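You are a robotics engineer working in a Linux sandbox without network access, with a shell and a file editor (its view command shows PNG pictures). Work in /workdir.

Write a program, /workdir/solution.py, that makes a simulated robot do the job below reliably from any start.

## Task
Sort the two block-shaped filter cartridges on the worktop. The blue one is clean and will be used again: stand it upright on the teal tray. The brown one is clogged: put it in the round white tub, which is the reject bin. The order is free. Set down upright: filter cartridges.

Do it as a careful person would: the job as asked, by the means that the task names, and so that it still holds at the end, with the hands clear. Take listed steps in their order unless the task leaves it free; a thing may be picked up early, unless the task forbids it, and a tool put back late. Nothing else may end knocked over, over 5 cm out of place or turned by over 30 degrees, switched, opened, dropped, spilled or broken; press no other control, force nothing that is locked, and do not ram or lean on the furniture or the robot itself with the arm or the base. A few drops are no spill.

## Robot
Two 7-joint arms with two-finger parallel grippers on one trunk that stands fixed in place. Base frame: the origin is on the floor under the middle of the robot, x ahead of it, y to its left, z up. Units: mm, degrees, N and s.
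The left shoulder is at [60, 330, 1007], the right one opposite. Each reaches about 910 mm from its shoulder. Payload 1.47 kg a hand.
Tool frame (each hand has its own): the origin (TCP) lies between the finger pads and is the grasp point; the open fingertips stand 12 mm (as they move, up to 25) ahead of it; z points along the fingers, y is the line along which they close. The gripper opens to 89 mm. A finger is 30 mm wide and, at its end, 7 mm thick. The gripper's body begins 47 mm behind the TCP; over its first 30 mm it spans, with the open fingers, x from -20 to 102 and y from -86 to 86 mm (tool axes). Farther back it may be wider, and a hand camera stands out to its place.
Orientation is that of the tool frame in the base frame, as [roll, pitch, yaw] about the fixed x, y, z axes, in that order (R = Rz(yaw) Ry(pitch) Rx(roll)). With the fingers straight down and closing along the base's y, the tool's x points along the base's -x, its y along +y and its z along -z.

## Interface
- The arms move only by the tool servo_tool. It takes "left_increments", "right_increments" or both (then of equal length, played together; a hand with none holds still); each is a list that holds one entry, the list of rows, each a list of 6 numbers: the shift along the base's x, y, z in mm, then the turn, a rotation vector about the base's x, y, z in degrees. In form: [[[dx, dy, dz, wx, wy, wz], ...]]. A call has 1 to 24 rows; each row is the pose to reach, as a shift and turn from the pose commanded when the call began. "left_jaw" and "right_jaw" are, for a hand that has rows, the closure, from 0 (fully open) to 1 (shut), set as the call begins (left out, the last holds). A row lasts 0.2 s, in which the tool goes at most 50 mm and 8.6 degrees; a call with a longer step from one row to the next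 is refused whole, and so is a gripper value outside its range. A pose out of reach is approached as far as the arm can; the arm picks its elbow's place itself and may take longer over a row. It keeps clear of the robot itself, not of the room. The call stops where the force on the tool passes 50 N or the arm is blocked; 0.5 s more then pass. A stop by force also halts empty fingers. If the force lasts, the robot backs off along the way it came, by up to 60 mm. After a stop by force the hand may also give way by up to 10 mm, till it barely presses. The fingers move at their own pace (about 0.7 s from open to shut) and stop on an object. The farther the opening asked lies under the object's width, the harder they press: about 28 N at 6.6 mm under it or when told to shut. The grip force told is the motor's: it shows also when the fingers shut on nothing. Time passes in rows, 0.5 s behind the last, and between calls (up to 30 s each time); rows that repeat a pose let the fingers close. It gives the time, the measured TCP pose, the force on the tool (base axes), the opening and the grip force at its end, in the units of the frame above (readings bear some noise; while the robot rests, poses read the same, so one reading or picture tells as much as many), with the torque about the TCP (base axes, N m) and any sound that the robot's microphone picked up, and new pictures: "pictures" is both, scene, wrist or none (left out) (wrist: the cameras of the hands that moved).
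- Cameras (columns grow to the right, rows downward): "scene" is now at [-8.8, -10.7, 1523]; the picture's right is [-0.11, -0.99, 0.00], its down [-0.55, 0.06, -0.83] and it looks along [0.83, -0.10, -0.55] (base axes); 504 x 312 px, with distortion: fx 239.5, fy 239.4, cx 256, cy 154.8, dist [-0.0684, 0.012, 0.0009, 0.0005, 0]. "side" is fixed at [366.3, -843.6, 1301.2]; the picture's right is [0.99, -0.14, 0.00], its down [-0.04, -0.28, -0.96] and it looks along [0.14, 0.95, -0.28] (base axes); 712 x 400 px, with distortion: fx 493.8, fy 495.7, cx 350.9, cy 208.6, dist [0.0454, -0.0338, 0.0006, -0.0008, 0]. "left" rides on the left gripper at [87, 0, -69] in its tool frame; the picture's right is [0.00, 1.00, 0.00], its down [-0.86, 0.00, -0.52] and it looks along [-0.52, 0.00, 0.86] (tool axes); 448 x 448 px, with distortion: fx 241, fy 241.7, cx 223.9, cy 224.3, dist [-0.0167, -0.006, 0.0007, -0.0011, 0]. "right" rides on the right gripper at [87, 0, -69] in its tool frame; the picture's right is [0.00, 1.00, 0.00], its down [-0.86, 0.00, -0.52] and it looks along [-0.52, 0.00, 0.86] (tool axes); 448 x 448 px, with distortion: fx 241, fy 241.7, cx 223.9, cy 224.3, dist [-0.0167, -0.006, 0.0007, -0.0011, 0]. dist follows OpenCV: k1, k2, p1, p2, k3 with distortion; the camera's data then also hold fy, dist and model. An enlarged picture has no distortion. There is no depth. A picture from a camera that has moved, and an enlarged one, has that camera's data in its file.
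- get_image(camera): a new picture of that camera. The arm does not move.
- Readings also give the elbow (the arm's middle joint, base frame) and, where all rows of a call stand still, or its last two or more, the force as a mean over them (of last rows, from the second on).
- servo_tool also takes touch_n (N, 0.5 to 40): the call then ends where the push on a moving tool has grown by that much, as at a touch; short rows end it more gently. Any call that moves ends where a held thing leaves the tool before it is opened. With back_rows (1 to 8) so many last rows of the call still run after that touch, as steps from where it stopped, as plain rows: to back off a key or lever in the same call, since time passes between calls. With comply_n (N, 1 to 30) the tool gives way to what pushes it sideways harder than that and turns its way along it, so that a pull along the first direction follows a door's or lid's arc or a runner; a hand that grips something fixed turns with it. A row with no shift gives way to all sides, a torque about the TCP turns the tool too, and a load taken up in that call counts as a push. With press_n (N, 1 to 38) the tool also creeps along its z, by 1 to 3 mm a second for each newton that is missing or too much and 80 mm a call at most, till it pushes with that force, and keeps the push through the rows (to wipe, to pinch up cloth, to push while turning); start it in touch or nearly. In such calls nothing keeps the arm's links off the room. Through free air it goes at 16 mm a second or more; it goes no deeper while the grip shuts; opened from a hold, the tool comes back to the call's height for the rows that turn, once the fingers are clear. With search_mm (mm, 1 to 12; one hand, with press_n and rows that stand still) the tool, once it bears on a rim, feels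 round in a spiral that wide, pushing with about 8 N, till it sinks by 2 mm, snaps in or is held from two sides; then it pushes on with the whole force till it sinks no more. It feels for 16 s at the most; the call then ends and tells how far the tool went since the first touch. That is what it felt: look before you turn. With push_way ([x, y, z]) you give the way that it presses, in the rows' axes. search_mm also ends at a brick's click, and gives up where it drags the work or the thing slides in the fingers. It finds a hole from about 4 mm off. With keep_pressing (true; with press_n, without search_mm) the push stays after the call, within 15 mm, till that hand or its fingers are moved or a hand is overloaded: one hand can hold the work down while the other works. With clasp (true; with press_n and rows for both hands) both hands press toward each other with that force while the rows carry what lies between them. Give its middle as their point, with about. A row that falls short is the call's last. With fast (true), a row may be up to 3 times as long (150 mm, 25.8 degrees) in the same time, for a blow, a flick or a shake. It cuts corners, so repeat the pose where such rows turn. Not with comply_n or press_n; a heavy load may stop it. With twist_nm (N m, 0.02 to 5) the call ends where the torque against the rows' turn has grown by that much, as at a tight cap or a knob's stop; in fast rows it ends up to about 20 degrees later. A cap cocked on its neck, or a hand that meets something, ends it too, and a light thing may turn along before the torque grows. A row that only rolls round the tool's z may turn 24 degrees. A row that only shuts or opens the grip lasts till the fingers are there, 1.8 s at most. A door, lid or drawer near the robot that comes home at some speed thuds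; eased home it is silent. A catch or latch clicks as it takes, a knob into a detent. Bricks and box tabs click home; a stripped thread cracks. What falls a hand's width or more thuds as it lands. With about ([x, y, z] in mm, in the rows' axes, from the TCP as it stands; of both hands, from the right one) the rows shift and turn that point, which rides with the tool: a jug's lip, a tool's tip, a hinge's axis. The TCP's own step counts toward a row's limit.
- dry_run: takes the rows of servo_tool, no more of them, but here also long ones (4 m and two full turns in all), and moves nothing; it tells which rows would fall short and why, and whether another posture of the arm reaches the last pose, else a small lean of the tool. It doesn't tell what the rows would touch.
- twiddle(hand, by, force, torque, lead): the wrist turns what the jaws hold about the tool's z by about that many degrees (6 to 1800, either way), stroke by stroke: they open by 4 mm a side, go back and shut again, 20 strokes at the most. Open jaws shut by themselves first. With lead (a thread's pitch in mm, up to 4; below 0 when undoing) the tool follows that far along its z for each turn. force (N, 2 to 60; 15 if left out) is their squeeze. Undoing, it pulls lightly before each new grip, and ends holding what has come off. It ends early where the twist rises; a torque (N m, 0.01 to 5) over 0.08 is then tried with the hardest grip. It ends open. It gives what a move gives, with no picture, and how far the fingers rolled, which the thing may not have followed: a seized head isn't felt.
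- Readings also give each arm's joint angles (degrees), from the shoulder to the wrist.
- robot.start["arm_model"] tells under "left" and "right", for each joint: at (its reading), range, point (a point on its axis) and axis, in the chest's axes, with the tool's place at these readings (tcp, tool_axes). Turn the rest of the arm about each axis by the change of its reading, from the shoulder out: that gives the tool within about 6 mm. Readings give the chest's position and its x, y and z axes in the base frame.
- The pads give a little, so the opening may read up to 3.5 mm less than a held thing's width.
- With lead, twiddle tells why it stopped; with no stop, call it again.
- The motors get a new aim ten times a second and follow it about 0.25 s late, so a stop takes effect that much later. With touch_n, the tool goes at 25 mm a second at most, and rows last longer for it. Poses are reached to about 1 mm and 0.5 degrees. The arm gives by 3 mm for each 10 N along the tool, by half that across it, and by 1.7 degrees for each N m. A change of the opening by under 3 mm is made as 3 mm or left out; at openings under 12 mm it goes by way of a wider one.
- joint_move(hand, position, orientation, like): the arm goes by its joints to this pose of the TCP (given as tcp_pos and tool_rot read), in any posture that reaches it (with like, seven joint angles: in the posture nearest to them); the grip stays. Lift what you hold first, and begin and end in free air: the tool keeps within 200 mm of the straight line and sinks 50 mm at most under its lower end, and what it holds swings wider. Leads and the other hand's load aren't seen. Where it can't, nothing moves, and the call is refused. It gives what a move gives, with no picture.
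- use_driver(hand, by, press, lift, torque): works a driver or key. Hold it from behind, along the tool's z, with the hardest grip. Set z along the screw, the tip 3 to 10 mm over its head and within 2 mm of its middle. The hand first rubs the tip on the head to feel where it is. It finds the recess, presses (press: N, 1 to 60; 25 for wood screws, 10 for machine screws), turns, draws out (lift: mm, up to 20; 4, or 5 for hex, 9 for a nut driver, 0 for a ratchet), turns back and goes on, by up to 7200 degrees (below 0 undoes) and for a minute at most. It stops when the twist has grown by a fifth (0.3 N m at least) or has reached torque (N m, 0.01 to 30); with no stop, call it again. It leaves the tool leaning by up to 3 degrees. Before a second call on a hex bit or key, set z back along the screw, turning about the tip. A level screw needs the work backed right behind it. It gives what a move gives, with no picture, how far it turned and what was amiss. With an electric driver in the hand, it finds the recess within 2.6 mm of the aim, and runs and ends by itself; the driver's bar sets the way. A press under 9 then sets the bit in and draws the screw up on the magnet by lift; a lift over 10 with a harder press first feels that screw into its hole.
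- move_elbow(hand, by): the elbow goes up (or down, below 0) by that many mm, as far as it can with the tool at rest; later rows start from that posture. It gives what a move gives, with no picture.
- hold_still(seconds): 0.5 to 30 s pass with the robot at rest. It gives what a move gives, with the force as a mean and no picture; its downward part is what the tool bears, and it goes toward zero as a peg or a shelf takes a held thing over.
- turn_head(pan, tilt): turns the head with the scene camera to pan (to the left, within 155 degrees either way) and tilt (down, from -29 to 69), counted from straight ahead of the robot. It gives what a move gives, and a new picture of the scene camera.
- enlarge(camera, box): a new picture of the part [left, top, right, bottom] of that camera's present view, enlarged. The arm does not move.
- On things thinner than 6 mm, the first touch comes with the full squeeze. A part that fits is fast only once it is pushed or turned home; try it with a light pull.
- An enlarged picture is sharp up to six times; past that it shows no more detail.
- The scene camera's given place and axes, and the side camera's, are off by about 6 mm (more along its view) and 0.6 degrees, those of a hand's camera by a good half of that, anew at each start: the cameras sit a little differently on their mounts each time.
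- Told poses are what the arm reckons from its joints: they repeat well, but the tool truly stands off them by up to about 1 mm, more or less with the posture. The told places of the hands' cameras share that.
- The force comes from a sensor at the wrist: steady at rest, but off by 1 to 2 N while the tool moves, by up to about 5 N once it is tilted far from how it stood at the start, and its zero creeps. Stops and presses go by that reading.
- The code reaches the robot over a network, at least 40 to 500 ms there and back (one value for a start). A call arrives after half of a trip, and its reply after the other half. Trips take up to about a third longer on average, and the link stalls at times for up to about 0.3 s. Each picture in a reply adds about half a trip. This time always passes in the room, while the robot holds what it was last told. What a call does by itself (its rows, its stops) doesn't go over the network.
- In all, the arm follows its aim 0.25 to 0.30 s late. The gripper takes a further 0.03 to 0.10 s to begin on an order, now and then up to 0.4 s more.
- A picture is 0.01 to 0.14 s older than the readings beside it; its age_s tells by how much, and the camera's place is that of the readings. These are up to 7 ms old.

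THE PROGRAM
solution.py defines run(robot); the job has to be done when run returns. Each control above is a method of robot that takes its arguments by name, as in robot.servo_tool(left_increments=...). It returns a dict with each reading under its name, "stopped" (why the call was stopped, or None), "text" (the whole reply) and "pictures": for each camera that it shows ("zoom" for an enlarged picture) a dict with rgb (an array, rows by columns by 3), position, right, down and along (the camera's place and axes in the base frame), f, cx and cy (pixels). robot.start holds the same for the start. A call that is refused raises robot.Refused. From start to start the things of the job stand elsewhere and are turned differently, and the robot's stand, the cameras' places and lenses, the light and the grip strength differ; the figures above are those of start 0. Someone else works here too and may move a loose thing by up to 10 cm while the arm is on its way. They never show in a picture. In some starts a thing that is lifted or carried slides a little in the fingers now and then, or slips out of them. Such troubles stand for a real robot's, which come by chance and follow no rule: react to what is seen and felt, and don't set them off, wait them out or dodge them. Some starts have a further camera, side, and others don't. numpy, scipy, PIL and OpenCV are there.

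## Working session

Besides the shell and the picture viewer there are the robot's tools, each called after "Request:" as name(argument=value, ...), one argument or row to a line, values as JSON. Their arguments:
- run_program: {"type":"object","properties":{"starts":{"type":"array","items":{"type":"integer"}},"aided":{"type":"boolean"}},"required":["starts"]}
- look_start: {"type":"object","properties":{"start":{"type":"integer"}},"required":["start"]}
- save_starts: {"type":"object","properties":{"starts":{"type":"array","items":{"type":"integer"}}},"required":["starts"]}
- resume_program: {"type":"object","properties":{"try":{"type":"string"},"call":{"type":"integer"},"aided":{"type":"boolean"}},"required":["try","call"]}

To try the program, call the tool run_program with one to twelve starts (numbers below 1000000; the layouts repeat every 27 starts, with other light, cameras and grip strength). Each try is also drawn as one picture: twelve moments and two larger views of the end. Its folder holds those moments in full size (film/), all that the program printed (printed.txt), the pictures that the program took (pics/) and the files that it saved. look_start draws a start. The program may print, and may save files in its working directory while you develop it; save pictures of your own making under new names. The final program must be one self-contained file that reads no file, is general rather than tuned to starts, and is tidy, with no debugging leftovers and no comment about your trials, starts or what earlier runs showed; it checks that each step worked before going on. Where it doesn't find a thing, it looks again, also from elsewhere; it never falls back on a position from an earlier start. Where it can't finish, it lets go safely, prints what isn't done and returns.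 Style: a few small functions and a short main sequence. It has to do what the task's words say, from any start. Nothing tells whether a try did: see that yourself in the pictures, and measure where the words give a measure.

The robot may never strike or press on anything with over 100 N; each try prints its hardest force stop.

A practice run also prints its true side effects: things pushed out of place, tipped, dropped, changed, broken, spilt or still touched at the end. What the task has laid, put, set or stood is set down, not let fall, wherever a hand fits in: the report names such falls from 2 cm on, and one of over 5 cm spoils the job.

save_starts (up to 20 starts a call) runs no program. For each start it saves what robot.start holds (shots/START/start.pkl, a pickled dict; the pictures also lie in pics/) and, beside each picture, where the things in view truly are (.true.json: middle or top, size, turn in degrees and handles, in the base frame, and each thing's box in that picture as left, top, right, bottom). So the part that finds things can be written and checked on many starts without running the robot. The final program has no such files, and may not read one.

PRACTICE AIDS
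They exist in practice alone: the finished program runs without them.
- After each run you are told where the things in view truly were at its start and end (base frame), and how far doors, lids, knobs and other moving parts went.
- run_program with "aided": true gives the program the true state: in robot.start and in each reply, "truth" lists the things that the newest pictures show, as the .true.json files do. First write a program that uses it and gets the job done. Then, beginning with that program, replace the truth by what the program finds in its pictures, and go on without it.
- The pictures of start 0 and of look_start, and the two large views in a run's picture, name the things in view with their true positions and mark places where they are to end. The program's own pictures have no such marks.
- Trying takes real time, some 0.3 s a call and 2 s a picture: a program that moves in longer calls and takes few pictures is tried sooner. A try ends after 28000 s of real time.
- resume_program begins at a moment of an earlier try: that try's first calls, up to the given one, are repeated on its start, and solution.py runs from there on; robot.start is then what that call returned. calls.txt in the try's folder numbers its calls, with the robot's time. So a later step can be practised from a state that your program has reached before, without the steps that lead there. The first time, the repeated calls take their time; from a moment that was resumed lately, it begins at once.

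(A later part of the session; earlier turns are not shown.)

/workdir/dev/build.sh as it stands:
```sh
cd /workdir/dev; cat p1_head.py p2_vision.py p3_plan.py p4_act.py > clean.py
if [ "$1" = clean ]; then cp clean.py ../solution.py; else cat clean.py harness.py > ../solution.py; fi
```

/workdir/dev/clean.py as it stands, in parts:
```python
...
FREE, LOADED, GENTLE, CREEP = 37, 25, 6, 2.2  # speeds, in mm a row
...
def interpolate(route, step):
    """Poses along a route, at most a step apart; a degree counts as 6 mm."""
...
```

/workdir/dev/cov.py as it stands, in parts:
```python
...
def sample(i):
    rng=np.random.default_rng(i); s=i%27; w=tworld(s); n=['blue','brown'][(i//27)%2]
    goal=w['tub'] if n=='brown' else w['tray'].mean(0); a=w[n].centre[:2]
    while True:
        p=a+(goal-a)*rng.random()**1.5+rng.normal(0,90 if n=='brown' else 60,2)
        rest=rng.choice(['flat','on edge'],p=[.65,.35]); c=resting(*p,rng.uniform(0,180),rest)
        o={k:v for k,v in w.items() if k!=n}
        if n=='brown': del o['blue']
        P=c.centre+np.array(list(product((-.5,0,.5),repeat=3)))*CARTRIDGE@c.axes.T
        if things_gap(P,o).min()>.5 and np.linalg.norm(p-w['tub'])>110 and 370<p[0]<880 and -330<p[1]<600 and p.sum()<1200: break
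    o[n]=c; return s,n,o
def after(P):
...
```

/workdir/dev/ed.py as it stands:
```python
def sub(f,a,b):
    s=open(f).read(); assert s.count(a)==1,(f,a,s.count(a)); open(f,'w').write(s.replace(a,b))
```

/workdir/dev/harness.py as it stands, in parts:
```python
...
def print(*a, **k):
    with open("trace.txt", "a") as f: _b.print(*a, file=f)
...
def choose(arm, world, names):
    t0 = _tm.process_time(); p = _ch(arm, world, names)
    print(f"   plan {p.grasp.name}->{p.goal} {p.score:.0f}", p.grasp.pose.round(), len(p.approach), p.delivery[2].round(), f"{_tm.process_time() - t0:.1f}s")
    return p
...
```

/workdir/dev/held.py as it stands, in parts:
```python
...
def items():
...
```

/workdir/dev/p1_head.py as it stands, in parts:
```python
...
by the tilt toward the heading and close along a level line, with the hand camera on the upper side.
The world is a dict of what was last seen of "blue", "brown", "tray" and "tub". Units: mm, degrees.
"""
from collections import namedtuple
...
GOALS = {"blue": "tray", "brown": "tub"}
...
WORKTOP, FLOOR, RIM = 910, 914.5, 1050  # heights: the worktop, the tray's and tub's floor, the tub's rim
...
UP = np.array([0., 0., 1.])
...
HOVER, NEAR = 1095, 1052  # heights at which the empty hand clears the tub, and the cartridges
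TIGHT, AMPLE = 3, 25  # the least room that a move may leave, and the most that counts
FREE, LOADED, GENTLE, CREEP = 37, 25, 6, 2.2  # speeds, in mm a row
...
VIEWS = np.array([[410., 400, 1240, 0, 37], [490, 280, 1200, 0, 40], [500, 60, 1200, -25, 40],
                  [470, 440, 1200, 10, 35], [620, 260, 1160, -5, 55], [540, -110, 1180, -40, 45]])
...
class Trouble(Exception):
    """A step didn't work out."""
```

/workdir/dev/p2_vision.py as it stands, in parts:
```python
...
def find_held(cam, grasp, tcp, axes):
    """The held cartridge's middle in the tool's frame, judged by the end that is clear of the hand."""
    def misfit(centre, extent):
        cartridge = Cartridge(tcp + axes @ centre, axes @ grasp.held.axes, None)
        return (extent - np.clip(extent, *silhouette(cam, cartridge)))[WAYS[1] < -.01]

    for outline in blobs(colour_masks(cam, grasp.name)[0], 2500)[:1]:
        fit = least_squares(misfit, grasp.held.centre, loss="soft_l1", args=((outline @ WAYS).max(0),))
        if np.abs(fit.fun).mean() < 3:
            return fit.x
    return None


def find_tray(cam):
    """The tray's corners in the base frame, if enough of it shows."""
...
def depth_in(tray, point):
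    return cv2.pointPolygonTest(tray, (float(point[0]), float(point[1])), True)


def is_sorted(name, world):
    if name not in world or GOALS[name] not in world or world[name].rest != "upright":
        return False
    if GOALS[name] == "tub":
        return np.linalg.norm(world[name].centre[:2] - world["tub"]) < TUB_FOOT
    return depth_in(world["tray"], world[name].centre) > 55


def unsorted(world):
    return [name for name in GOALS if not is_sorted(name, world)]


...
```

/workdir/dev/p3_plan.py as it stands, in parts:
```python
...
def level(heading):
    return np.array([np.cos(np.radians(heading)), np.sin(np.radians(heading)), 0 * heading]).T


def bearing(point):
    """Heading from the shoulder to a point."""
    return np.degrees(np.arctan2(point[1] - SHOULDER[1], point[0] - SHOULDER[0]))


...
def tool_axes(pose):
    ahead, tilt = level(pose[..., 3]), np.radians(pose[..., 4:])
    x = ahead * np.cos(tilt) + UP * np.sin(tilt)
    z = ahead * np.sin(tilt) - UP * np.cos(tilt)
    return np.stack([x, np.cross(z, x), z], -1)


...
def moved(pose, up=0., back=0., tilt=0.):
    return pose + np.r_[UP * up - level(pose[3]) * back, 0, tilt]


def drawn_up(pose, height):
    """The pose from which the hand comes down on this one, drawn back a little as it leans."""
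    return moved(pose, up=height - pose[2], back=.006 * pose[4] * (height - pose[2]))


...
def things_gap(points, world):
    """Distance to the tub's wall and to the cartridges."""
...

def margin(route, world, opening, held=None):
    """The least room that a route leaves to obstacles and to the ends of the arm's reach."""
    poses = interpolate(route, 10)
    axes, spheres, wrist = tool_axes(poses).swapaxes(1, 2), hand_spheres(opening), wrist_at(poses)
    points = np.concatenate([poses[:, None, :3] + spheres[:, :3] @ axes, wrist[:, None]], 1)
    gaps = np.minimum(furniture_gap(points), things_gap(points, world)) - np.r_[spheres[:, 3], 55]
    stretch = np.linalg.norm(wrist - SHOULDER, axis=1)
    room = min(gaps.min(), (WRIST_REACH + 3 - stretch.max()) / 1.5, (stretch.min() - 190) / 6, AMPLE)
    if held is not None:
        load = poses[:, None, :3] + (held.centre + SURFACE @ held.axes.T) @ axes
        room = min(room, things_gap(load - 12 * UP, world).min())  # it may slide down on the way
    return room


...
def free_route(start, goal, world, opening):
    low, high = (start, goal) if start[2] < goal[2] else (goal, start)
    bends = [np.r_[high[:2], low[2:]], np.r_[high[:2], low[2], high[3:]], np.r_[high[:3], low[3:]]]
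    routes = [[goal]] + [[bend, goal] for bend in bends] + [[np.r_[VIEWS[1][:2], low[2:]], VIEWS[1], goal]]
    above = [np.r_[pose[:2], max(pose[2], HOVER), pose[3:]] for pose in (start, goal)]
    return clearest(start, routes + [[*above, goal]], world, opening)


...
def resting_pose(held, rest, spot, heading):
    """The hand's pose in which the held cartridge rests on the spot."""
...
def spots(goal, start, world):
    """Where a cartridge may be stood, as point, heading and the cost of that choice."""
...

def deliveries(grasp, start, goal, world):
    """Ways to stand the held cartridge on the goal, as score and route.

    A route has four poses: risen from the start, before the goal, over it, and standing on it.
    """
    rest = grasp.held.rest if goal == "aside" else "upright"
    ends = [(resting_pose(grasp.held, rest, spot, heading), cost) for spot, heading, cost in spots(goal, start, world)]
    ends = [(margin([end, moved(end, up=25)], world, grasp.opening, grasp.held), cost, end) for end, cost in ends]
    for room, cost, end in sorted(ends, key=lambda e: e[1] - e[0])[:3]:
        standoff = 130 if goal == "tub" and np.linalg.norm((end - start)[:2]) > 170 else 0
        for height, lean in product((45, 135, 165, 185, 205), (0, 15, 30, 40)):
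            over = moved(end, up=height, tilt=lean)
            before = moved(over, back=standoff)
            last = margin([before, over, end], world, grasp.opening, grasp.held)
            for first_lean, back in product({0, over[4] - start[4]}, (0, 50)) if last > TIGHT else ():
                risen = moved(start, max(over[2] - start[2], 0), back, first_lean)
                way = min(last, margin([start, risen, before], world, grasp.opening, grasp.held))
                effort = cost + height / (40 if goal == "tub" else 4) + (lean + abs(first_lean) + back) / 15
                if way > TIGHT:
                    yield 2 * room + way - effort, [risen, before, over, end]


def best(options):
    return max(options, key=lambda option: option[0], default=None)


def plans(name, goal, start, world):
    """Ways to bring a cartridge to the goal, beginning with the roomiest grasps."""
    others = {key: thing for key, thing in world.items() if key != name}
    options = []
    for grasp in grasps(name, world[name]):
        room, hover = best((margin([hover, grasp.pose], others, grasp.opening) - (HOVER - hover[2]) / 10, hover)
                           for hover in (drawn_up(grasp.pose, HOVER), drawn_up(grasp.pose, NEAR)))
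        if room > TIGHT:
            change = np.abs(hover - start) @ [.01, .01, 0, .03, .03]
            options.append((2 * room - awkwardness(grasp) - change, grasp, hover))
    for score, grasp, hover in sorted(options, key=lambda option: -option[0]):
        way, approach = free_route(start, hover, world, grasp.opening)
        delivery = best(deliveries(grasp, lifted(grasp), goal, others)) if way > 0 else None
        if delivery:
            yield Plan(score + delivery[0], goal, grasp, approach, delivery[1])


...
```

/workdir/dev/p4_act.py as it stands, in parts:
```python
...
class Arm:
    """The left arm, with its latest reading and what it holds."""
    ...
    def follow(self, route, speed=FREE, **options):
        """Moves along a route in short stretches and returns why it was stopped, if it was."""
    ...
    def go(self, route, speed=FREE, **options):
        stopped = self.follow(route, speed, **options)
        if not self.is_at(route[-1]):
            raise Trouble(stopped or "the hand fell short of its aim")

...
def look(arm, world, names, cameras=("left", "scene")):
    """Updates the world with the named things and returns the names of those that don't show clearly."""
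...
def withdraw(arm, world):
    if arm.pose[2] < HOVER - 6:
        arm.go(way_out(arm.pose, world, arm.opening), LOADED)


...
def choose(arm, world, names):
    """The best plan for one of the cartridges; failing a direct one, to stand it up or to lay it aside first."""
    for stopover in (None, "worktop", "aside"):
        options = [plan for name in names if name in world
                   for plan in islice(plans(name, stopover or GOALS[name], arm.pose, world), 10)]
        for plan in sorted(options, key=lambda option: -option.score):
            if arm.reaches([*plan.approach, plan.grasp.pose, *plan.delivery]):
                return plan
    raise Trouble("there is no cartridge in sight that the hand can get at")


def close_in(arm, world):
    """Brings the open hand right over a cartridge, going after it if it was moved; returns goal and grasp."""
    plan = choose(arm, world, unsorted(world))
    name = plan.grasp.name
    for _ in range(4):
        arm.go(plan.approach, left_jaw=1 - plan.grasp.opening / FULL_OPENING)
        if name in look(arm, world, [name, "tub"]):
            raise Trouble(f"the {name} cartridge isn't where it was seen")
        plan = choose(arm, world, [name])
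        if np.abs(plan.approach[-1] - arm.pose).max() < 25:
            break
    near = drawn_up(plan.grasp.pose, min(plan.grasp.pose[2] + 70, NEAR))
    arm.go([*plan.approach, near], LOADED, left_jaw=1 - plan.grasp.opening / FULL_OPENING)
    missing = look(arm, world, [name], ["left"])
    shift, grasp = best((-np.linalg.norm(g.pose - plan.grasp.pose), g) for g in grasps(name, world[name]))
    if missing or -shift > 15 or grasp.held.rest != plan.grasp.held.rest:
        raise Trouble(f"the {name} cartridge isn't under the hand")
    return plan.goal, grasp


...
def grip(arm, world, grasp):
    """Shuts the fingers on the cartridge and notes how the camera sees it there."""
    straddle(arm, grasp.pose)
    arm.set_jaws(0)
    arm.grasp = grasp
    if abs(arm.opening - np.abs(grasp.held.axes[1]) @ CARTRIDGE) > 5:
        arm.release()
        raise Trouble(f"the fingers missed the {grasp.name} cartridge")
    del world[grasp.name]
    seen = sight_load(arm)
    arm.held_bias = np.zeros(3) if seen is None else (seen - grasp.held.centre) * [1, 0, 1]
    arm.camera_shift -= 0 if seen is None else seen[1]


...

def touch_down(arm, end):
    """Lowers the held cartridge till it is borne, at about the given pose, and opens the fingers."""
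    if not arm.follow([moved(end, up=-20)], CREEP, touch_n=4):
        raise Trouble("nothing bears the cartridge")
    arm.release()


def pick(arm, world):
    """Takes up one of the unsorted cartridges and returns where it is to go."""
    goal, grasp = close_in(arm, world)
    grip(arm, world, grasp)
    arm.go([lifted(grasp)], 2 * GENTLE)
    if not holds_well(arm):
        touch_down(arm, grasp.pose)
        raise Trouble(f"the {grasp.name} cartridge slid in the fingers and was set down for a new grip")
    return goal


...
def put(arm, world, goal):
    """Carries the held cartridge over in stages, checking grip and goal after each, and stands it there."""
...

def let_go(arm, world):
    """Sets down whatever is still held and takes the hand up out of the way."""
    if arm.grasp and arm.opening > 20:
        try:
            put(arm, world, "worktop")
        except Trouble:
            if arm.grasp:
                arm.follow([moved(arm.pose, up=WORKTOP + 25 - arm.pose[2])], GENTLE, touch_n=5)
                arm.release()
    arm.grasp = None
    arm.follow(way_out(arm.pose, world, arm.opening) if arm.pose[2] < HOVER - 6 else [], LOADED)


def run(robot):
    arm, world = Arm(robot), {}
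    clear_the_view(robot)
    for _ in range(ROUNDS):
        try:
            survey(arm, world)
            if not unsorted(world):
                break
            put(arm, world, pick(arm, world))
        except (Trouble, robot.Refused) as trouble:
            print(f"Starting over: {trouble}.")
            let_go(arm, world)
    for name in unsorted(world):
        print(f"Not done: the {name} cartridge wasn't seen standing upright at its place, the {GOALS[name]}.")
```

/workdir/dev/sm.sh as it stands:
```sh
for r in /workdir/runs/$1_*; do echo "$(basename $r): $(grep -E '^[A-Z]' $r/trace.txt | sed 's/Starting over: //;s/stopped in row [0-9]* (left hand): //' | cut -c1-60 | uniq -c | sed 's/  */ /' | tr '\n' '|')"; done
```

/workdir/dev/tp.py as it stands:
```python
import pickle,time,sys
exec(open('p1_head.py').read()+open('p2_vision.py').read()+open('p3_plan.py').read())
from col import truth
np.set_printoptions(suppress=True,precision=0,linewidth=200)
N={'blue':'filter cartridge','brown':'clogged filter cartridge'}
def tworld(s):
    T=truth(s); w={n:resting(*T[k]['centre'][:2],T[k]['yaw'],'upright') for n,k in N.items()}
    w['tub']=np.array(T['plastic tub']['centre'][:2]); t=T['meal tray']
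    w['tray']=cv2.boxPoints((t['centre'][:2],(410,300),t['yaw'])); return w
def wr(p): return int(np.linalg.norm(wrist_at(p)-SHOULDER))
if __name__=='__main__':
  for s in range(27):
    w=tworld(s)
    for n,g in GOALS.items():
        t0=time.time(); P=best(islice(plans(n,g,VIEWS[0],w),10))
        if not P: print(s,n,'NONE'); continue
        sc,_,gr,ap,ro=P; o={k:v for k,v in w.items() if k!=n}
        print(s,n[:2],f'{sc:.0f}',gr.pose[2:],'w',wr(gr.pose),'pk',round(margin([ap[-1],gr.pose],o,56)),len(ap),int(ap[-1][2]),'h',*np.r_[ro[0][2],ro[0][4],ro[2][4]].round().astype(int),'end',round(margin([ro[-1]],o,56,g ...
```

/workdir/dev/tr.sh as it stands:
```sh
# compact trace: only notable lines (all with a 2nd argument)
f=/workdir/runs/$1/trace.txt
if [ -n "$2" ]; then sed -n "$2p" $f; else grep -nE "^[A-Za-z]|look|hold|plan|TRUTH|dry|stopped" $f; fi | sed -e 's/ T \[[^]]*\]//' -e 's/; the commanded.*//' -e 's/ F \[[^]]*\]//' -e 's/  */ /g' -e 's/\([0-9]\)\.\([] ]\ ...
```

View /workdir/runs/011_start1/film.png

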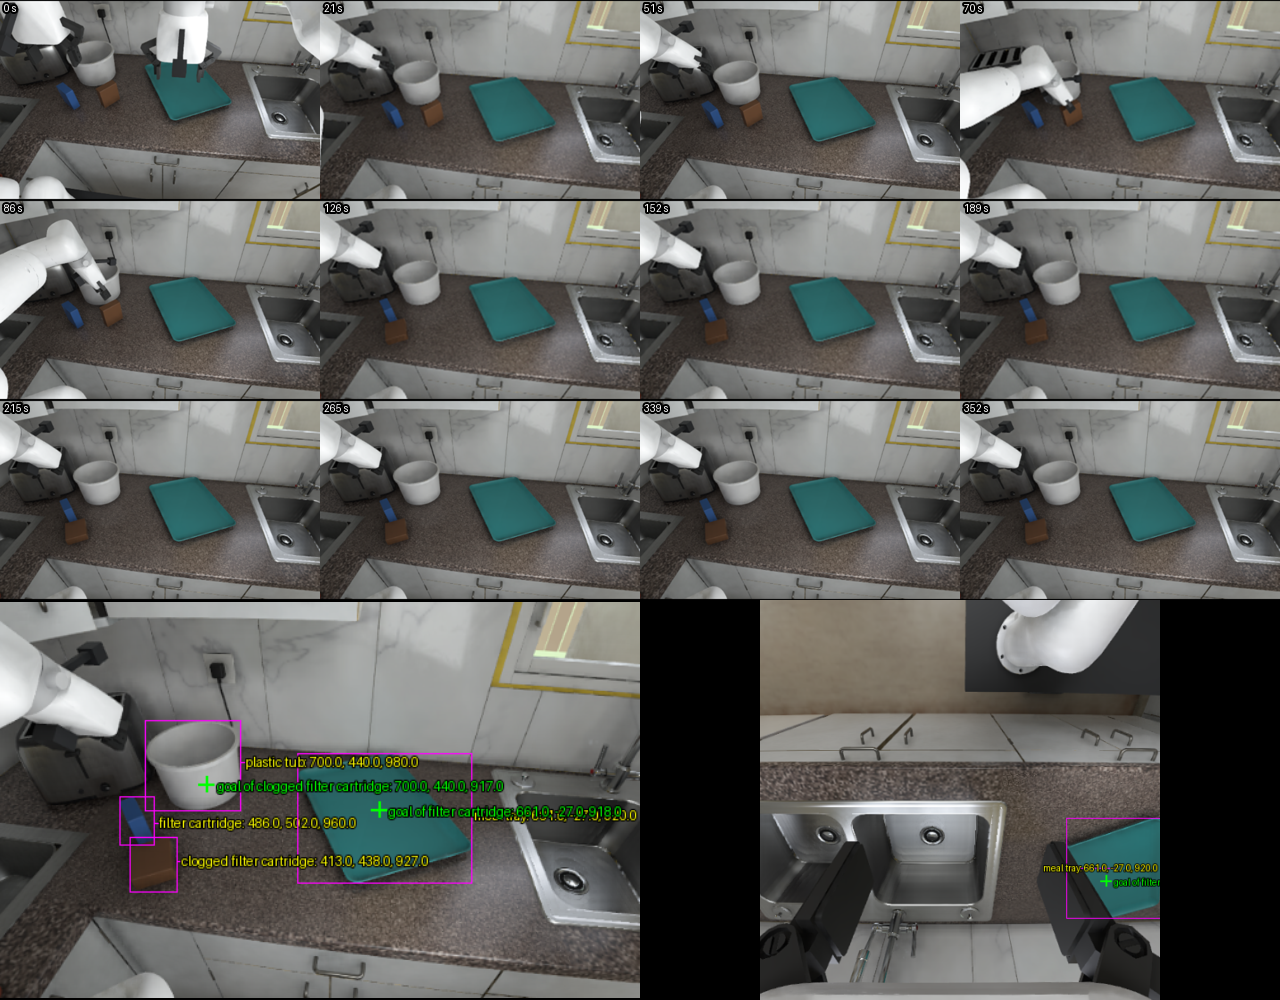

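```bash
cd /workdir/dev; mkdir -p old/v11; cp p?_*.py old/v11/; python3 - <<'EOF'
from ed import sub
# placed flag
sub('p1_head.py','''The world is a dict of what was last seen of "blue", "brown", "tray" and "tub". Units: mm, degrees.
''','''The world is a dict of what was last seen of "blue", "brown", "tray" and "tub"; under "placed" it names
the cartridges that were set down at their goals rather than fell there. Units: mm, degrees.
''')
sub('p2_vision.py','''    if name not in world or GOALS[name] not in world or world[name].rest != "upright":
''','''    if name not in world["placed"] or not {name, GOALS[name]} <= set(world) or world[name].rest != "upright":
''')
sub('p4_act.py','''    del world[grasp.name]
''','''    del world[grasp.name]
    world["placed"].discard(grasp.name)
''')
sub('p4_act.py','''    touch_down(arm, end)
    withdraw(arm, world)
''','''    touch_down(arm, end)
    if goal == GOALS[name]:
        world["placed"].add(name)
    withdraw(arm, world)
''')
sub('p4_act.py','arm, world = Arm(robot), {}','arm, world = Arm(robot), {"placed": set()}')
# grace
sub('p3_plan.py','''def margin(route, world, opening, held=None):
    """The least room that a route leaves to obstacles and to the ends of the arm's reach."""
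''','''def margin(route, world, opening, held=None, grace=0):
    """The least room that a route leaves to obstacles and to the ends of the arm's reach.

    Over so many centimetres of grace the held cartridge may brush what it rested against.
    """
''')
sub('p3_plan.py','''        room = min(room, things_gap(load - 12 * UP, world).min())  # it may slide down on the way
''','''        gaps = things_gap(load - 12 * UP, world)  # it may slide down on the way
        gaps[:grace] = np.maximum(gaps[:grace], TIGHT + 1)
        room = min(room, gaps.min())
''')
s=open('p3_plan.py').read()
a=s.index('def deliveries'); b=s.index('def best(')
s=s[:a]+'''def bends(start, before, goal):
    """Where a carry turns, each with its cost: it rises at once, or stays low till it nears the tub."""
    for lean, back in product({0, before[4] - start[4]}, (0, 50)):
        yield moved(start, max(before[2] - start[2], 0), back, lean), (abs(lean) + back) / 15
    for back in (55, 80, 110) if goal == "tub" and start[2] < HOVER else ():
        yield moved(np.r_[before[:2], start[2] + 8, before[3], start[4]], back=back), 0


def deliveries(grasp, start, goal, world):
    """Ways to set the held cartridge down at the goal, as score and route; low carries are preferred.

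    A route has four poses: its bend, before the goal, over it, and resting on it.
    """
    rest = grasp.held.rest if goal == "aside" else "upright"
    ends = [(resting_pose(grasp.held, rest, spot, heading), cost) for spot, heading, cost in spots(goal, start, world)]
    ends = [(margin([end, moved(end, up=25)], world, grasp.opening, grasp.held), cost, end) for end, cost in ends]
    for room, cost, end in sorted(ends, key=lambda e: e[1] - e[0])[:3]:
        standoff = 130 if goal == "tub" and np.linalg.norm((end - start)[:2]) > 170 else 0
        for height, lean in product((45, 135, 165, 185, 205), (0, 15, 30, 40)):
            over = moved(end, up=height, tilt=lean)
            before = moved(over, back=standoff)
            last = margin([before, over, end], world, grasp.opening, grasp.held)
            for bend, detour in bends(start, before, goal) if last > TIGHT else ():
                grace = 6 if bend[2] > start[2] + 60 else 0
                way = min(last, margin([start, bend, before], world, grasp.opening, grasp.held, grace))
                aloft = height / 40 + np.linalg.norm((over - bend)[:2]) / 10 if goal == "tub" else height / 4
                if way > TIGHT:
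                    yield 2 * room + way - cost - detour - aloft - lean / 15, [bend, before, over, end]


'''+s[b:]
s=s.replace('''    others = {key: thing for key, thing in world.items() if key != name}
    options = []''','''    others, options = without(name, world), []''')
s=s.replace('''def plans(name''','''def without(name, world):
    return {key: thing for key, thing in world.items() if key != name}


def plans(name''')
s=s.rstrip()+'''


def handiness(point, world):
    """How well the hand could get at a cartridge that lay there."""
    room = min(things_gap(np.r_[point[:2], WORKTOP + 50], world), abs(depth_in(world["tray"], point)) + 80, 150)
    return room - np.linalg.norm(point[:2] - [520, np.clip(point[1], 150, 350)]) / 3


def drags(name, start, world):
    """Ways to draw a cartridge to a handier place under the shut fingertips, as score and route."""
    others, top = without(name, world), world[name].centre * [1, 1, 2] - WORKTOP * UP
    gain, shift = best((handiness(top + shift, others) - handiness(top, others), np.r_[shift, 0, 0])
                       for length in (10, 20, 35, 50, 70) for shift in level(np.arange(0., 360, 20)) * length)
    for turn, tilt in product(range(-120, 121, 30), (0, 15, 30, 45)) if gain > 4 else ():
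        pose = np.r_[top, bearing(top) + turn, tilt]
        pose[:3] += 15 * np.sin(np.radians(tilt)) * UP - 26 * tool_axes(pose)[:, 2]
        hover = drawn_up(pose, HOVER)
        way, approach = free_route(start, hover, world, 0)
        room = min(way, margin([hover, pose, pose + shift, hover + shift], others, 0))
        if room > TIGHT:
            yield gain + room - abs(turn) / 20 - tilt / 5, [*approach, pose, pose + shift]
'''
open('p3_plan.py','w').write(s)
sub('p4_act.py','''    raise Trouble("there is no cartridge in sight that the hand can get at")


def close_in(arm, world):''','''    return None


def close_in(arm, world, plan):''')
sub('p4_act.py','''    plan = choose(arm, world, unsorted(world))
    name = plan.grasp.name
''','''    name = plan.grasp.name
''')
sub('p4_act.py','''        if name in look(arm, world, [name, "tub"]):
            raise Trouble(f"the {name} cartridge isn't where it was seen")
        plan = choose(arm, world, [name])
''','''        plan = None if name in look(arm, world, [name, "tub"]) else choose(arm, world, [name])
        if plan is None:
            raise Trouble(f"the {name} cartridge isn't as it was seen")
''')
sub('p4_act.py','''def pick(arm, world):
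    """Takes up one of the unsorted cartridges and returns where it is to go."""
    goal, grasp = close_in(arm, world)
''','''def pick(arm, world, plan):
    """Takes up the plan's cartridge and returns where it is to go."""
    goal, grasp = close_in(arm, world, plan)
''')
sub('p4_act.py','''def let_go(arm, world):''','''def drag_clear(arm, world):
    """Draws a cartridge that the fingers can't get round into the open."""
    drag = best(drag for name in unsorted(world) if name in world for drag in drags(name, arm.pose, world))
    if drag is None:
        raise Trouble("there is no cartridge in sight that the hand can get at")
    *approach, pose, end = drag[1]
    arm.go([*approach, drawn_up(pose, pose[2] + 25)], LOADED, left_jaw=1)
    if not arm.follow([pose, moved(pose, up=-15)], CREEP, touch_n=4):
        raise Trouble("the cartridge isn't under the fingertips")
    arm.follow([arm.pose + end - pose], GENTLE, press_n=6, push_way=[0, 0, -1])


def let_go(arm, world):''')
sub('p4_act.py','''            put(arm, world, pick(arm, world))
''','''            plan = choose(arm, world, unsorted(world))
            if plan:
                put(arm, world, pick(arm, world, plan))
            else:
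                drag_clear(arm, world)
''')
sub('harness.py','''    print(f"   plan {p.grasp''','''    if p is None: print("   plan NONE", names); return p
    print(f"   plan {p.grasp''')
sub('harness.py',"p.delivery[2].round(),","p.delivery[0].round(), p.delivery[2].round(),")
sub('cov.py',"    o[n]=c; return","    o[n]=c; o['placed']=set(); return")
EOF
cat > tl.py <<'EOF'
exec(open('tp.py').read().split("if __name__")[0])
o=''
for s in range(27):
    t0=time.time(); w=tworld(s); P={n:best(islice(plans(n,g,VIEWS[0],w),10)) for n,g in GOALS.items()}
    first=max(P,key=lambda n:P[n].score)
    if first=='brown': del w['brown']; P['blue']=best(islice(plans('blue','tray',VIEWS[0],w),10))
    else: del w['blue']; P['brown']=best(islice(plans('brown','tub',VIEWS[0],w),10))
    d=P['brown'].delivery
    o+=f"{s}:{first[:2]} {P['blue'].delivery[0][2]:.0f} b{d[0][2]:.0f} {np.linalg.norm((d[0]-P['brown'].grasp.pose)[:2]):.0f}+{np.linalg.norm((d[2]-d[0])[:2]):.0f} m{margin(d,without('brown',tworld(s)) if first=='brown' else without('brown',w),56,P['brown'].grasp.held):.0f}| "
print(o)
EOF
time OMP_NUM_THREADS=1 python3 tl.py; time OMP_NUM_THREADS=1 python3 cov.py
```

```text
0:bl 1036 b1176 5+309 m11| 1:bl 1126 b1156 3+240 m11| 2:br 1033 b1176 5+358 m11| 3:bl 1036 b1176 5+238 m11| 4:bl 1036 b1156 3+388 m9| 5:bl 1036 b1156 3+217 m9| 6:bl 1126 b1176 5+272 m11| 7:bl 1126 b1156 3+311 m11| 8:br 1036 b1156 3+255 m10| 9:br 1036 b1156 3+396 m9| 10:br 1028 b1176 53+253 m22| 11:bl 1036 b1156 3+391 m11| 12:bl 1126 b1176 3+297 m16| 13:bl 1126 b1176 5+295 m11| 14:bl 1036 b1176 3+272 m19| 15:bl 1036 b1156 3+320 m11| 16:bl 1036 b1156 6+204 m9| 17:bl 1126 b1164 55+204 m10| 18:bl 1126 b1156 3+284 m10| 19:bl 1126 b1176 5+286 m11| 20:bl 1123 b1156 3+261 m10| 21:bl 1036 b1176 5+356 m16| 22:bl 1036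 b1156 6+301 m10| 23:bl 1036 b1176 5+233 m15| 24:bl 1036 b1184 7+400 m8| 25:bl 1036 b1176 7+502 m6| 26:br 1036 b1176 3+214 m13| 
blue Counter({'t': 54, 'wt': 44, 'dwt': 4, 'awt': 3, 'dt': 1, 'at': 1, 'ddwt': 1})
brown Counter({'wt': 90, 'dwt': 10, 'X': 3, 'awt': 2, 'ddwt': 2, 'dddwt': 1})

real	1m45.510s
user	1m42.272s
sys	0m0.220s

real	2m31.321s
user	4m44.264s
sys	0m0.135s
```

```bash
cd /workdir/dev; python3 - <<'EOF'
from ed import sub
sub('p3_plan.py','''    for back in (55, 80, 110) if goal == "tub" and start[2] < HOVER else ():
        yield moved(np.r_[before[:2], start[2] + 8, before[3], start[4]], back=back), 0
''','''    if goal == "tub" and start[2] < HOVER:
        yield np.r_[before[:2], start[2] + 8, before[3], start[4]], 0
''')
sub('p3_plan.py','''        standoff = 130 if goal == "tub" and np.linalg.norm((end - start)[:2]) > 170 else 0
        for height, lean in product((45, 135, 165, 185, 205), (0, 15, 30, 40)):
''','''        standoffs = (130, 220) if goal == "tub" and np.linalg.norm((end - start)[:2]) > 170 else (0,)
        for height, lean, standoff in product((45, 135, 165, 185, 205), (0, 15, 30, 40), standoffs):
''')
sub('p3_plan.py','''aloft = height / 40 + np.linalg.norm((over - bend)[:2]) / 10 if goal == "tub" else height / 4''','''aloft = height / 40 + np.linalg.norm((over - bend)[:2]) / 10 if goal == "tub" else height / 2''')
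EOF
time OMP_NUM_THREADS=1 python3 tl.py
```

```text
0:bl 1036 b1030 110+220 m11| 1:br 1036 b1156 3+244 m11| 2:br 1033 b1176 5+358 m11| 3:bl 1036 b1030 66+220 m11| 4:bl 1036 b1030 210+220 m9| 5:bl 1036 b1030 69+220 m9| 6:br 1036 b1030 58+220 m11| 7:br 1036 b1030 88+220 m11| 8:br 1036 b1030 106+220 m10| 9:br 1036 b1030 267+220 m6| 10:br 1028 b1176 53+253 m22| 11:bl 1036 b1030 256+220 m11| 12:br 1036 b1030 172+220 m16| 13:br 1036 b1030 91+220 m11| 14:bl 1036 b1030 112+220 m16| 15:bl 1036 b1030 197+220 m11| 16:bl 1036 b1030 49+220 m9| 17:bl 1036 b1030 119+220 m12| 18:br 1036 b1030 153+220 m11| 19:br 1036 b1030 149+220 m11| 20:br 1036 b1156 3+261 m10| 21:bl 1036 b1030 187+220 m16| 22:bl 1036 b1030 131+220 m10| 23:bl 1036 b1176 5+233 m15| 24:bl 1036 b1038 219+220 m8| 25:bl 1036 b1030 356+220 m6| 26:br 1036 b1176 3+214 m13| 
real	2m12.391s
user	2m10.385s
sys	0m0.134s
```

```bash
cd /workdir/dev; cat > stress.py <<'EOF'

# ---- stress: let one cartridge fall on purpose, once, from high up
_follow = Arm.follow
_state = {"done": False, "rng": None}
def _f(self, route, speed=FREE, **o):
    if _state["rng"] is None: _state["rng"] = np.random.default_rng(int(self.robot.start["pictures"]["scene"]["rgb"].sum()))
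    rng = _state["rng"]
    if self.grasp and self.grasp.name == "brown" and not _state["done"] and route and route[-1][2] > 1100 and rng.random() < .7:
        P = interpolate([self.pose, *route], 10); P = P[P[:, 2] > 1080]
        p = P[rng.integers(len(P))]; _follow(self, [p], speed); _state["done"] = True
        self.robot.servo_tool(left_increments=[[[0.] * 6] * 3], left_jaw=.5)
        self.reading = self.robot.servo_tool(left_increments=[[[0.] * 6] * 6], left_jaw=1)
        print("DROPPED at", p.round()); raise Trouble("test drop")
    return _follow(self, route, speed, **o)
Arm.follow = _f
EOF
cat > build.sh <<'EOF'
cd /workdir/dev; cat p1_head.py p2_vision.py p3_plan.py p4_act.py > clean.py
if [ "$1" = clean ]; then cp clean.py ../solution.py; else cat clean.py harness.py $1 > ../solution.py; fi
EOF
sh build.sh stress.py
```

```text
(no output)
```

Request:
run_program(
  starts=[20,21,23,26,27,30,32,39],
  aided=true,
)

```text
start 20: the program ran to its end; ended at 171 s after 111 calls; force stops 0; side effects: none; picture: runs/012_start20/film.png
truly, at the start (base frame, mm): filter cartridge middle [503.0, 302.0, 960.0], turned -84.0 degrees; meal tray middle [601.0, -150.0, 922.0], turned -143.0 degrees; clogged filter cartridge middle [482.0, 176.0, 960.0], turned -53.0 degrees; plastic tub middle [715.0, 277.0, 980.0], turned -5.0 degrees
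truly, at the end (base frame, mm): filter cartridge middle [613.0, -150.0, 967.0], turned -41.0 degrees; meal tray middle [601.0, -150.0, 922.0], turned -143.0 degrees; clogged filter cartridge middle [727.0, 275.0, 964.0], turned -5.0 degrees; plastic tub middle [715.0, 277.0, 980.0], turned -5.0 degrees; coffee maker power switch middle [177.0, 604.0, 926.0], turned to -0.0 degrees (shut 0.0, open 50.0)
truly, parts that move: coffee maker power switch turns from 0 (shut) to 50 (open) degrees: -0 at the start, -0 to -0 on the way, -0 at the end; crockery cupboard cutlery drawer slides from 0 (shut) to 440 (open) mm: 0 at the start, 0 to 0 on the way, 0 at the end; toaster browning dial turns from 0 (shut) to 250 (open) degrees: 100 at the start, 100 to 100 on the way, 100 at the end

start 21: the program ran to its end; ended at 169 s after 97 calls; force stops 0; side effects: none; picture: runs/012_start21/film.png
truly, at the start (base frame, mm): filter cartridge middle [573.0, 448.0, 960.0], turned -63.0 degrees; meal tray middle [649.0, -247.0, 922.0], turned -96.0 degrees; clogged filter cartridge middle [460.0, 71.0, 960.0], turned 104.0 degrees; plastic tub middle [796.0, 166.0, 980.0], turned 9.0 degrees
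truly, at the end (base frame, mm): filter cartridge middle [649.0, -255.0, 967.0], turned -45.0 degrees; meal tray middle [649.0, -247.0, 922.0], turned -96.0 degrees; clogged filter cartridge middle [813.0, 160.0, 964.0], turned 167.0 degrees; plastic tub middle [796.0, 166.0, 980.0], turned 9.0 degrees; two-handled beaker middle [651.0, 566.0, 1416.0], turned -45.0 degrees; coffee maker lid middle [92.0, 668.0, 1152.0], turned to -0.0 degrees (shut 0.0, open 88.0)
truly, parts that move: coffee maker lid turns from 0 (shut) to 88 (open) degrees: -0 at the start, -0 to -0 on the way, -0 at the end; coffee maker power switch turns from 0 (shut) to 50 (open) degrees: -0 at the start, -0 to -0 on the way, -0 at the end; toaster browning dial turns from 0 (shut) to 250 (open) degrees: 100 at the start, 100 to 100 on the way, 100 at the end; toaster cancel button slides from 0 (shut) to 2 (open) mm: -0 at the start, -0 to -0 on the way, -0 at the end; toaster lever slides from 0 (shut) to 76 (open) mm: -0 at the start, -0 to -0 on the way, -0 at the end; crockery cupboard cutlery drawer slides from 0 (shut) to 440 (open) mm: 0 at the start, 0 to 0 on the way, 0 at the end

start 23: the program ran to its end; ended at 743 s after 367 calls; force stops 0; side effects: white tub was pushed out of place; picture: runs/012_start23/film.png
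truly, at the start (base frame, mm): filter cartridge middle [464.0, 187.0, 960.0], turned 28.0 degrees; meal tray middle [672.0, -144.0, 920.0], turned -6.0 degrees; clogged filter cartridge middle [644.0, 103.0, 960.0], turned 150.0 degrees; plastic tub middle [679.0, 335.0, 980.0], turned -93.0 degrees
truly, at the end (base frame, mm): filter cartridge middle [645.0, -144.0, 965.0], turned -39.0 degrees; meal tray middle [672.0, -144.0, 920.0], turned -6.0 degrees; clogged filter cartridge middle [624.0, 80.0, 960.0], turned 154.0 degrees; plastic tub middle [683.0, 183.0, 980.0], turned -71.0 degrees; crockery cupboard cutlery drawer middle [592.0, -25.0, 749.0], slid to 0.0 (shut 0.0, open 440.0)
truly, parts that move: coffee maker lid turns from 0 (shut) to 88 (open) degrees: -0 at the start, -0 to -0 on the way, -0 at the end; coffee maker power switch turns from 0 (shut) to 50 (open) degrees: -0 at the start, -0 to -0 on the way, -0 at the end; toaster browning dial turns from 0 (shut) to 250 (open) degrees: 100 at the start, 100 to 100 on the way, 100 at the end; crockery cupboard cutlery drawer slides from 0 (shut) to 440 (open) mm: 0 at the start, 0 to 0 on the way, 0 at the end; toaster cancel button slides from 0 (shut) to 2 (open) mm: -0 at the start, -0 to -0 on the way, -0 at the end

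start 26: the program ran to its end; ended at 171 s after 117 calls; force stops 0; side effects: none; picture: runs/012_start26/film.png
truly, at the start (base frame, mm): filter cartridge middle [458.0, 423.0, 960.0], turned -1.0 degrees; meal tray middle [632.0, -231.0, 922.0], turned -18.0 degrees; clogged filter cartridge middle [496.0, 75.0, 960.0], turned -92.0 degrees; plastic tub middle [672.0, 203.0, 980.0], turned -65.0 degrees
truly, at the end (base frame, mm): filter cartridge middle [571.0, -169.0, 966.0], turned -45.0 degrees; meal tray middle [632.0, -231.0, 922.0], turned -18.0 degrees; clogged filter cartridge middle [673.0, 204.0, 964.0], turned 168.0 degrees; plastic tub middle [672.0, 203.0, 980.0], turned -65.0 degrees; coffee maker lid middle [142.0, 668.0, 1152.0], turned to -0.0 degrees (shut 0.0, open 88.0); coffee maker power switch middle [177.0, 554.0, 926.0], turned to -0.0 degrees (shut 0.0, open 50.0); coffee carafe middle [162.0, 634.0, 1003.0], turned 0.0 degrees; mug middle [340.0, 808.0, 1399.0], turned 68.0 degrees
truly, parts that move: coffee maker lid turns from 0 (shut) to 88 (open) degrees: -0 at the start, -0 to -0 on the way, -0 at the end; coffee maker power switch turns from 0 (shut) to 50 (open) degrees: -0 at the start, -0 to -0 on the way, -0 at the end; crockery cupboard cutlery drawer slides from 0 (shut) to 440 (open) mm: 0 at the start, 0 to 0 on the way, 0 at the end; toaster browning dial turns from 0 (shut) to 250 (open) degrees: 100 at the start, 100 to 100 on the way, 100 at the end; toaster cancel button slides from 0 (shut) to 2 (open) mm: -0 at the start, -0 to -0 on the way, -0 at the end

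start 27: the program ran to its end; ended at 223 s after 150 calls; force stops 0; side effects: none; picture: runs/012_start27/film.png
truly, at the start (base frame, mm): filter cartridge middle [598.0, 275.0, 960.0], turned 25.0 degrees; meal tray middle [621.0, -93.0, 920.0], turned 95.0 degrees; clogged filter cartridge middle [497.0, 250.0, 960.0], turned 121.0 degrees; plastic tub middle [778.0, 335.0, 980.0], turned 88.0 degrees; coffee maker lid middle [142.0, 668.0, 1152.0], turned to -0.0 degrees (shut 0.0, open 88.0)
truly, at the end (base frame, mm): filter cartridge middle [622.0, -93.0, 965.0], turned -37.0 degrees; meal tray middle [621.0, -93.0, 920.0], turned 95.0 degrees; clogged filter cartridge middle [804.0, 336.0, 964.0], turned -179.0 degrees; plastic tub middle [782.0, 337.0, 980.0], turned 86.0 degrees; coffee maker lid middle [142.0, 668.0, 1152.0], turned to -0.0 degrees (shut 0.0, open 88.0); coffee maker power switch middle [177.0, 554.0, 926.0], turned to -0.0 degrees (shut 0.0, open 50.0); coffee carafe middle [162.0, 634.0, 1003.0], turned 0.0 degrees; mug middle [340.0, 808.0, 1399.0], turned 68.0 degrees
truly, parts that move: coffee maker lid turns from 0 (shut) to 88 (open) degrees: -0 at the start, -0 to -0 on the way, -0 at the end; coffee maker power switch turns from 0 (shut) to 50 (open) degrees: -0 at the start, -0 to -0 on the way, -0 at the end; toaster browning dial turns from 0 (shut) to 250 (open) degrees: 100 at the start, 100 to 100 on the way, 100 at the end; crockery cupboard cutlery drawer slides from 0 (shut) to 440 (open) mm: 0 at the start, 0 to 0 on the way, 0 at the end; toaster cancel button slides from 0 (shut) to 2 (open) mm: -0 at the start, -0 to -0 on the way, -0 at the end

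start 30: the program ran to its end; ended at 128 s after 90 calls; force stops 0; side effects: none; picture: runs/012_start30/film.png
truly, at the start (base frame, mm): filter cartridge middle [405.0, 167.0, 960.0], turned 15.0 degrees; meal tray middle [463.0, -154.0, 920.0], turned 84.0 degrees; clogged filter cartridge middle [552.0, 334.0, 960.0], turned 57.0 degrees; plastic tub middle [752.0, 234.0, 980.0], turned -60.0 degrees
truly, at the end (base frame, mm): filter cartridge middle [474.0, -136.0, 965.0], turned -48.0 degrees; meal tray middle [463.0, -154.0, 920.0], turned 84.0 degrees; clogged filter cartridge middle [773.0, 228.0, 964.0], turned -8.0 degrees; plastic tub middle [752.0, 234.0, 980.0], turned -60.0 degrees
truly, parts that move: crockery cupboard cutlery drawer slides from 0 (shut) to 440 (open) mm: 0 at the start, 0 to 0 on the way, 0 at the end; toaster browning dial turns from 0 (shut) to 250 (open) degrees: 100 at the start, 100 to 100 on the way, 100 at the end; toaster cancel button slides from 0 (shut) to 2 (open) mm: -0 at the start, -0 to -0 on the way, -0 at the end; coffee maker power switch turns from 0 (shut) to 50 (open) degrees: -0 at the start, -0 to -0 on the way, -0 at the end

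start 32: the program ran to its end; ended at 277 s after 162 calls; force stops 0; side effects: none; picture: runs/012_start32/film.png
truly, at the start (base frame, mm): filter cartridge middle [393.0, 361.0, 960.0], turned -56.0 degrees; meal tray middle [622.0, -134.0, 920.0], turned 19.0 degrees; clogged filter cartridge middle [521.0, 380.0, 960.0], turned 73.0 degrees; plastic tub middle [721.0, 298.0, 980.0], turned 58.0 degrees
truly, at the end (base frame, mm): filter cartridge middle [624.0, -133.0, 965.0], turned 141.0 degrees; meal tray middle [622.0, -134.0, 920.0], turned 19.0 degrees; clogged filter cartridge middle [746.0, 292.0, 964.0], turned 177.0 degrees; plastic tub middle [733.0, 291.0, 980.0], turned 59.0 degrees; two-handled beaker middle [651.0, 616.0, 1416.0], turned -45.0 degrees
truly, parts that move: coffee maker power switch turns from 0 (shut) to 50 (open) degrees: -0 at the start, -0 to -0 on the way, -0 at the end; toaster browning dial turns from 0 (shut) to 250 (open) degrees: 100 at the start, 100 to 100 on the way, 100 at the end; crockery cupboard cutlery drawer slides from 0 (shut) to 440 (open) mm: 0 at the start, 0 to 0 on the way, 0 at the end; toaster cancel button slides from 0 (shut) to 2 (open) mm: -0 at the start, -0 to -0 on the way, -0 at the end; toaster lever slides from 0 (shut) to 76 (open) mm: -0 at the start, -0 to -0 on the way, -0 at the end; coffee maker lid turns from 0 (shut) to 88 (open) degrees: -0 at the start, -0 to -0 on the way, -0 at the end

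start 39: the program ran to its end; ended at 970 s after 877 calls; force stops 0; side effects: spent cartridge is still touched; picture: runs/012_start39/film.png
truly, at the start (base frame, mm): filter cartridge middle [462.0, 348.0, 960.0], turned -18.0 degrees; meal tray middle [524.0, -259.0, 920.0], turned -174.0 degrees; clogged filter cartridge middle [400.0, 90.0, 960.0], turned -24.0 degrees; plastic tub middle [659.0, 215.0, 980.0], turned 20.0 degrees
truly, at the end (base frame, mm): filter cartridge middle [493.0, -230.0, 965.0], turned -52.0 degrees; meal tray middle [524.0, -259.0, 920.0], turned -174.0 degrees; clogged filter cartridge middle [80.0, 221.0, 782.0], turned 76.0 degrees; plastic tub middle [663.0, 215.0, 980.0], turned 20.0 degrees; crockery cupboard cutlery drawer middle [592.0, -25.0, 749.0], slid to 0.0 (shut 0.0, open 440.0)
truly, parts that move: coffee maker lid turns from 0 (shut) to 88 (open) degrees: -0 at the start, -0 to -0 on the way, -0 at the end; coffee maker power switch turns from 0 (shut) to 50 (open) degrees: -0 at the start, -0 to -0 on the way, -0 at the end; toaster browning dial turns from 0 (shut) to 250 (open) degrees: 100 at the start, 100 to 100 on the way, 100 at the end; crockery cupboard cutlery drawer slides from 0 (shut) to 440 (open) mm: 0 at the start, 0 to 0 on the way, 0 at the end; toaster lever slides from 0 (shut) to 76 (open) mm: -0 at the start, -0 to -0 on the way, -0 at the end; toaster cancel button slides from 0 (shut) to 2 (open) mm: -0 at the start, -0 to -0 on the way, -0 at the end
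```

```bash
cd /workdir/dev; sh sm.sh 012
```

```text
012_start20:  1 DROPPED at [ 477.  186. 1157.  -53.   15.]| 1 test drop.|
012_start21: 
012_start23:  1 the brown cartridge isn't as it was seen.| 1 Not done: the brown cartridge wasn't seen standing upright a|
012_start26:  1 DROPPED at [ 497.   70. 1118.   89.   15.]| 1 test drop.|
012_start27:  1 DROPPED at [ 615.  334. 1172.    0.   46.]| 1 test drop.|
012_start30: 
012_start32:  1 DROPPED at [ 519.  372. 1108.   74.   15.]| 1 test drop.|
012_start39:  1 DROPPED at [ 489.  247. 1175.  -11.   35.]| 1 test drop.| 22 there is no cartridge in sight that the hand can get at.| 1 Not done: the brown cartridge wasn't seen standing upright a|
```

```bash
cd /workdir; sh dev/tr.sh 012_start23 | cut -c1-150 | sed -n 14,30p; sh dev/tr.sh 012_start23 52,78 | cut -c1-150
```

```text
46: look tub [-1 1] tray [ 13 -19] blue up [ 15 -19 -5] -2 brown up [2 5 0] 3
47: plan brown->tub 40 [640 111 987 -27 25] 1 [ 635 113 1176 -27 55] [ 691 336 1176 1 55] 1.8s
50: TRUTH tub ([691.0, 274.0, 980.0], -93.0, 0)
52: TRUTH brown ([642.0, 99.0, 961.0], 150.0, 5)
53: TRUTH tub ([724.0, 194.0, 1001.0], -97.0, 15)
54: TRUTH brown ([641.0, 98.0, 962.0], 150.0, 7)
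55: TRUTH tub ([722.0, 193.0, 1003.0], -97.0, 16)
56: look [tub MISSING] brown up [ 2 -19 -2] -4
57: plan brown->tub 48 [638 83 987 -34 25] 1 [ 471 334 1030 1 25] [ 691 336 1176 1 55] 2.0s
59: TRUTH brown ([639.0, 94.0, 962.0], 150.0, 12)
60: TRUTH tub ([700.0, 196.0, 1005.0], -79.0, 17)
61: TRUTH brown ([624.0, 66.0, 961.0], 166.0, 2)
62: TRUTH tub ([680.0, 178.0, 980.0], -72.0, 0)
63: TRUTH brown ([624.0, 66.0, 960.0], 166.0, 0)
64: look brown up [ 1 -18 0] -5 tub [ 6 -13]
65: plan NONE ['brown']
66:Starting over: the brown cartridge isn't as it was seen.
 TRUTH brown ([642.0, 99.0, 961.0], 150.0, 5)
 TRUTH tub ([724.0, 194.0, 1001.0], -97.0, 15)
 TRUTH brown ([641.0, 98.0, 962.0], 150.0, 7)
 TRUTH tub ([722.0, 193.0, 1003.0], -97.0, 16)
 look [tub MISSING] brown up [ 2 -19 -2] -4
 plan brown->tub 48 [638 83 987 -34 25] 1 [ 471 334 1030 1 25] [ 691 336 1176 1 55] 2.0s
 97.5 servo [ 630 90 1048] J [ -5 11 28 101 0 46 -13] E [ 162 314 1286] o 57.2 0.6 
 TRUTH brown ([639.0, 94.0, 962.0], 150.0, 12)
 TRUTH tub ([700.0, 196.0, 1005.0], -79.0, 17)
 TRUTH brown ([624.0, 66.0, 961.0], 166.0, 2)
 TRUTH tub ([680.0, 178.0, 980.0], -72.0, 0)
 TRUTH brown ([624.0, 66.0, 960.0], 166.0, 0)
 look brown up [ 1 -18 0] -5 tub [ 6 -13]
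 plan NONE ['brown']
Starting over: the brown cartridge isn't as it was seen.
 103.0 servo [ 589 119 1095] J [ -8 -1 28 105 9 52 -19] E [ 105 312 1301] o 56.0 0.0 
 104.8 servo [ 517 231 1153] J [-15 -25 20 120 19 56 -22] E [ -13 293 1293] o 56.0 0.1 
 106.6 servo [ 445 345 1211] J [-19 -41 8 125 17 63 -22] E [ -81 274 1263] o 56.0 0.1 
 107.9 servo [ 410 399 1240] J [-23 -45 3 124 15 67 -22] E [ -95 260 1251] o 56.0 0.2 
 look tub [0 3] tray [ 13 -18] blue up [ 15 -19 -5] -2 brown up [ 4 -16 0] 0
 plan NONE ['brown']
 113.1 servo [ 477 278 1191] J [-30 -40 28 124 15 58 5] E [ -61 231 1260] o 0.0 22.6 
 114.7 move_ [ 477 279 1192] J [ -7 -35 14 124 -2 57 19] E [ -64 303 1276] o 0.0 22.2 
 116.7 servo [ 543 157 1144] J [-16 -13 40 108 -17 60 53] E [ 42 290 1301] o 0.0 22.4 
 119.0 servo [ 609 37 1094] J [ 5 26 47 75 -49 84 86] E [ 218 278 1254] o 0.0 22.3 
 120.4 move_ [ 609 37 1094] J [ 10 24 38 76 -44 81 84] E [ 208 270 1258] o 0.0 22.5 
 121.7 servo [ 614 40 1066] J [ 10 24 37 80 -45 77 87] E [ 210 273 1258] o 0.0 22.2 
```

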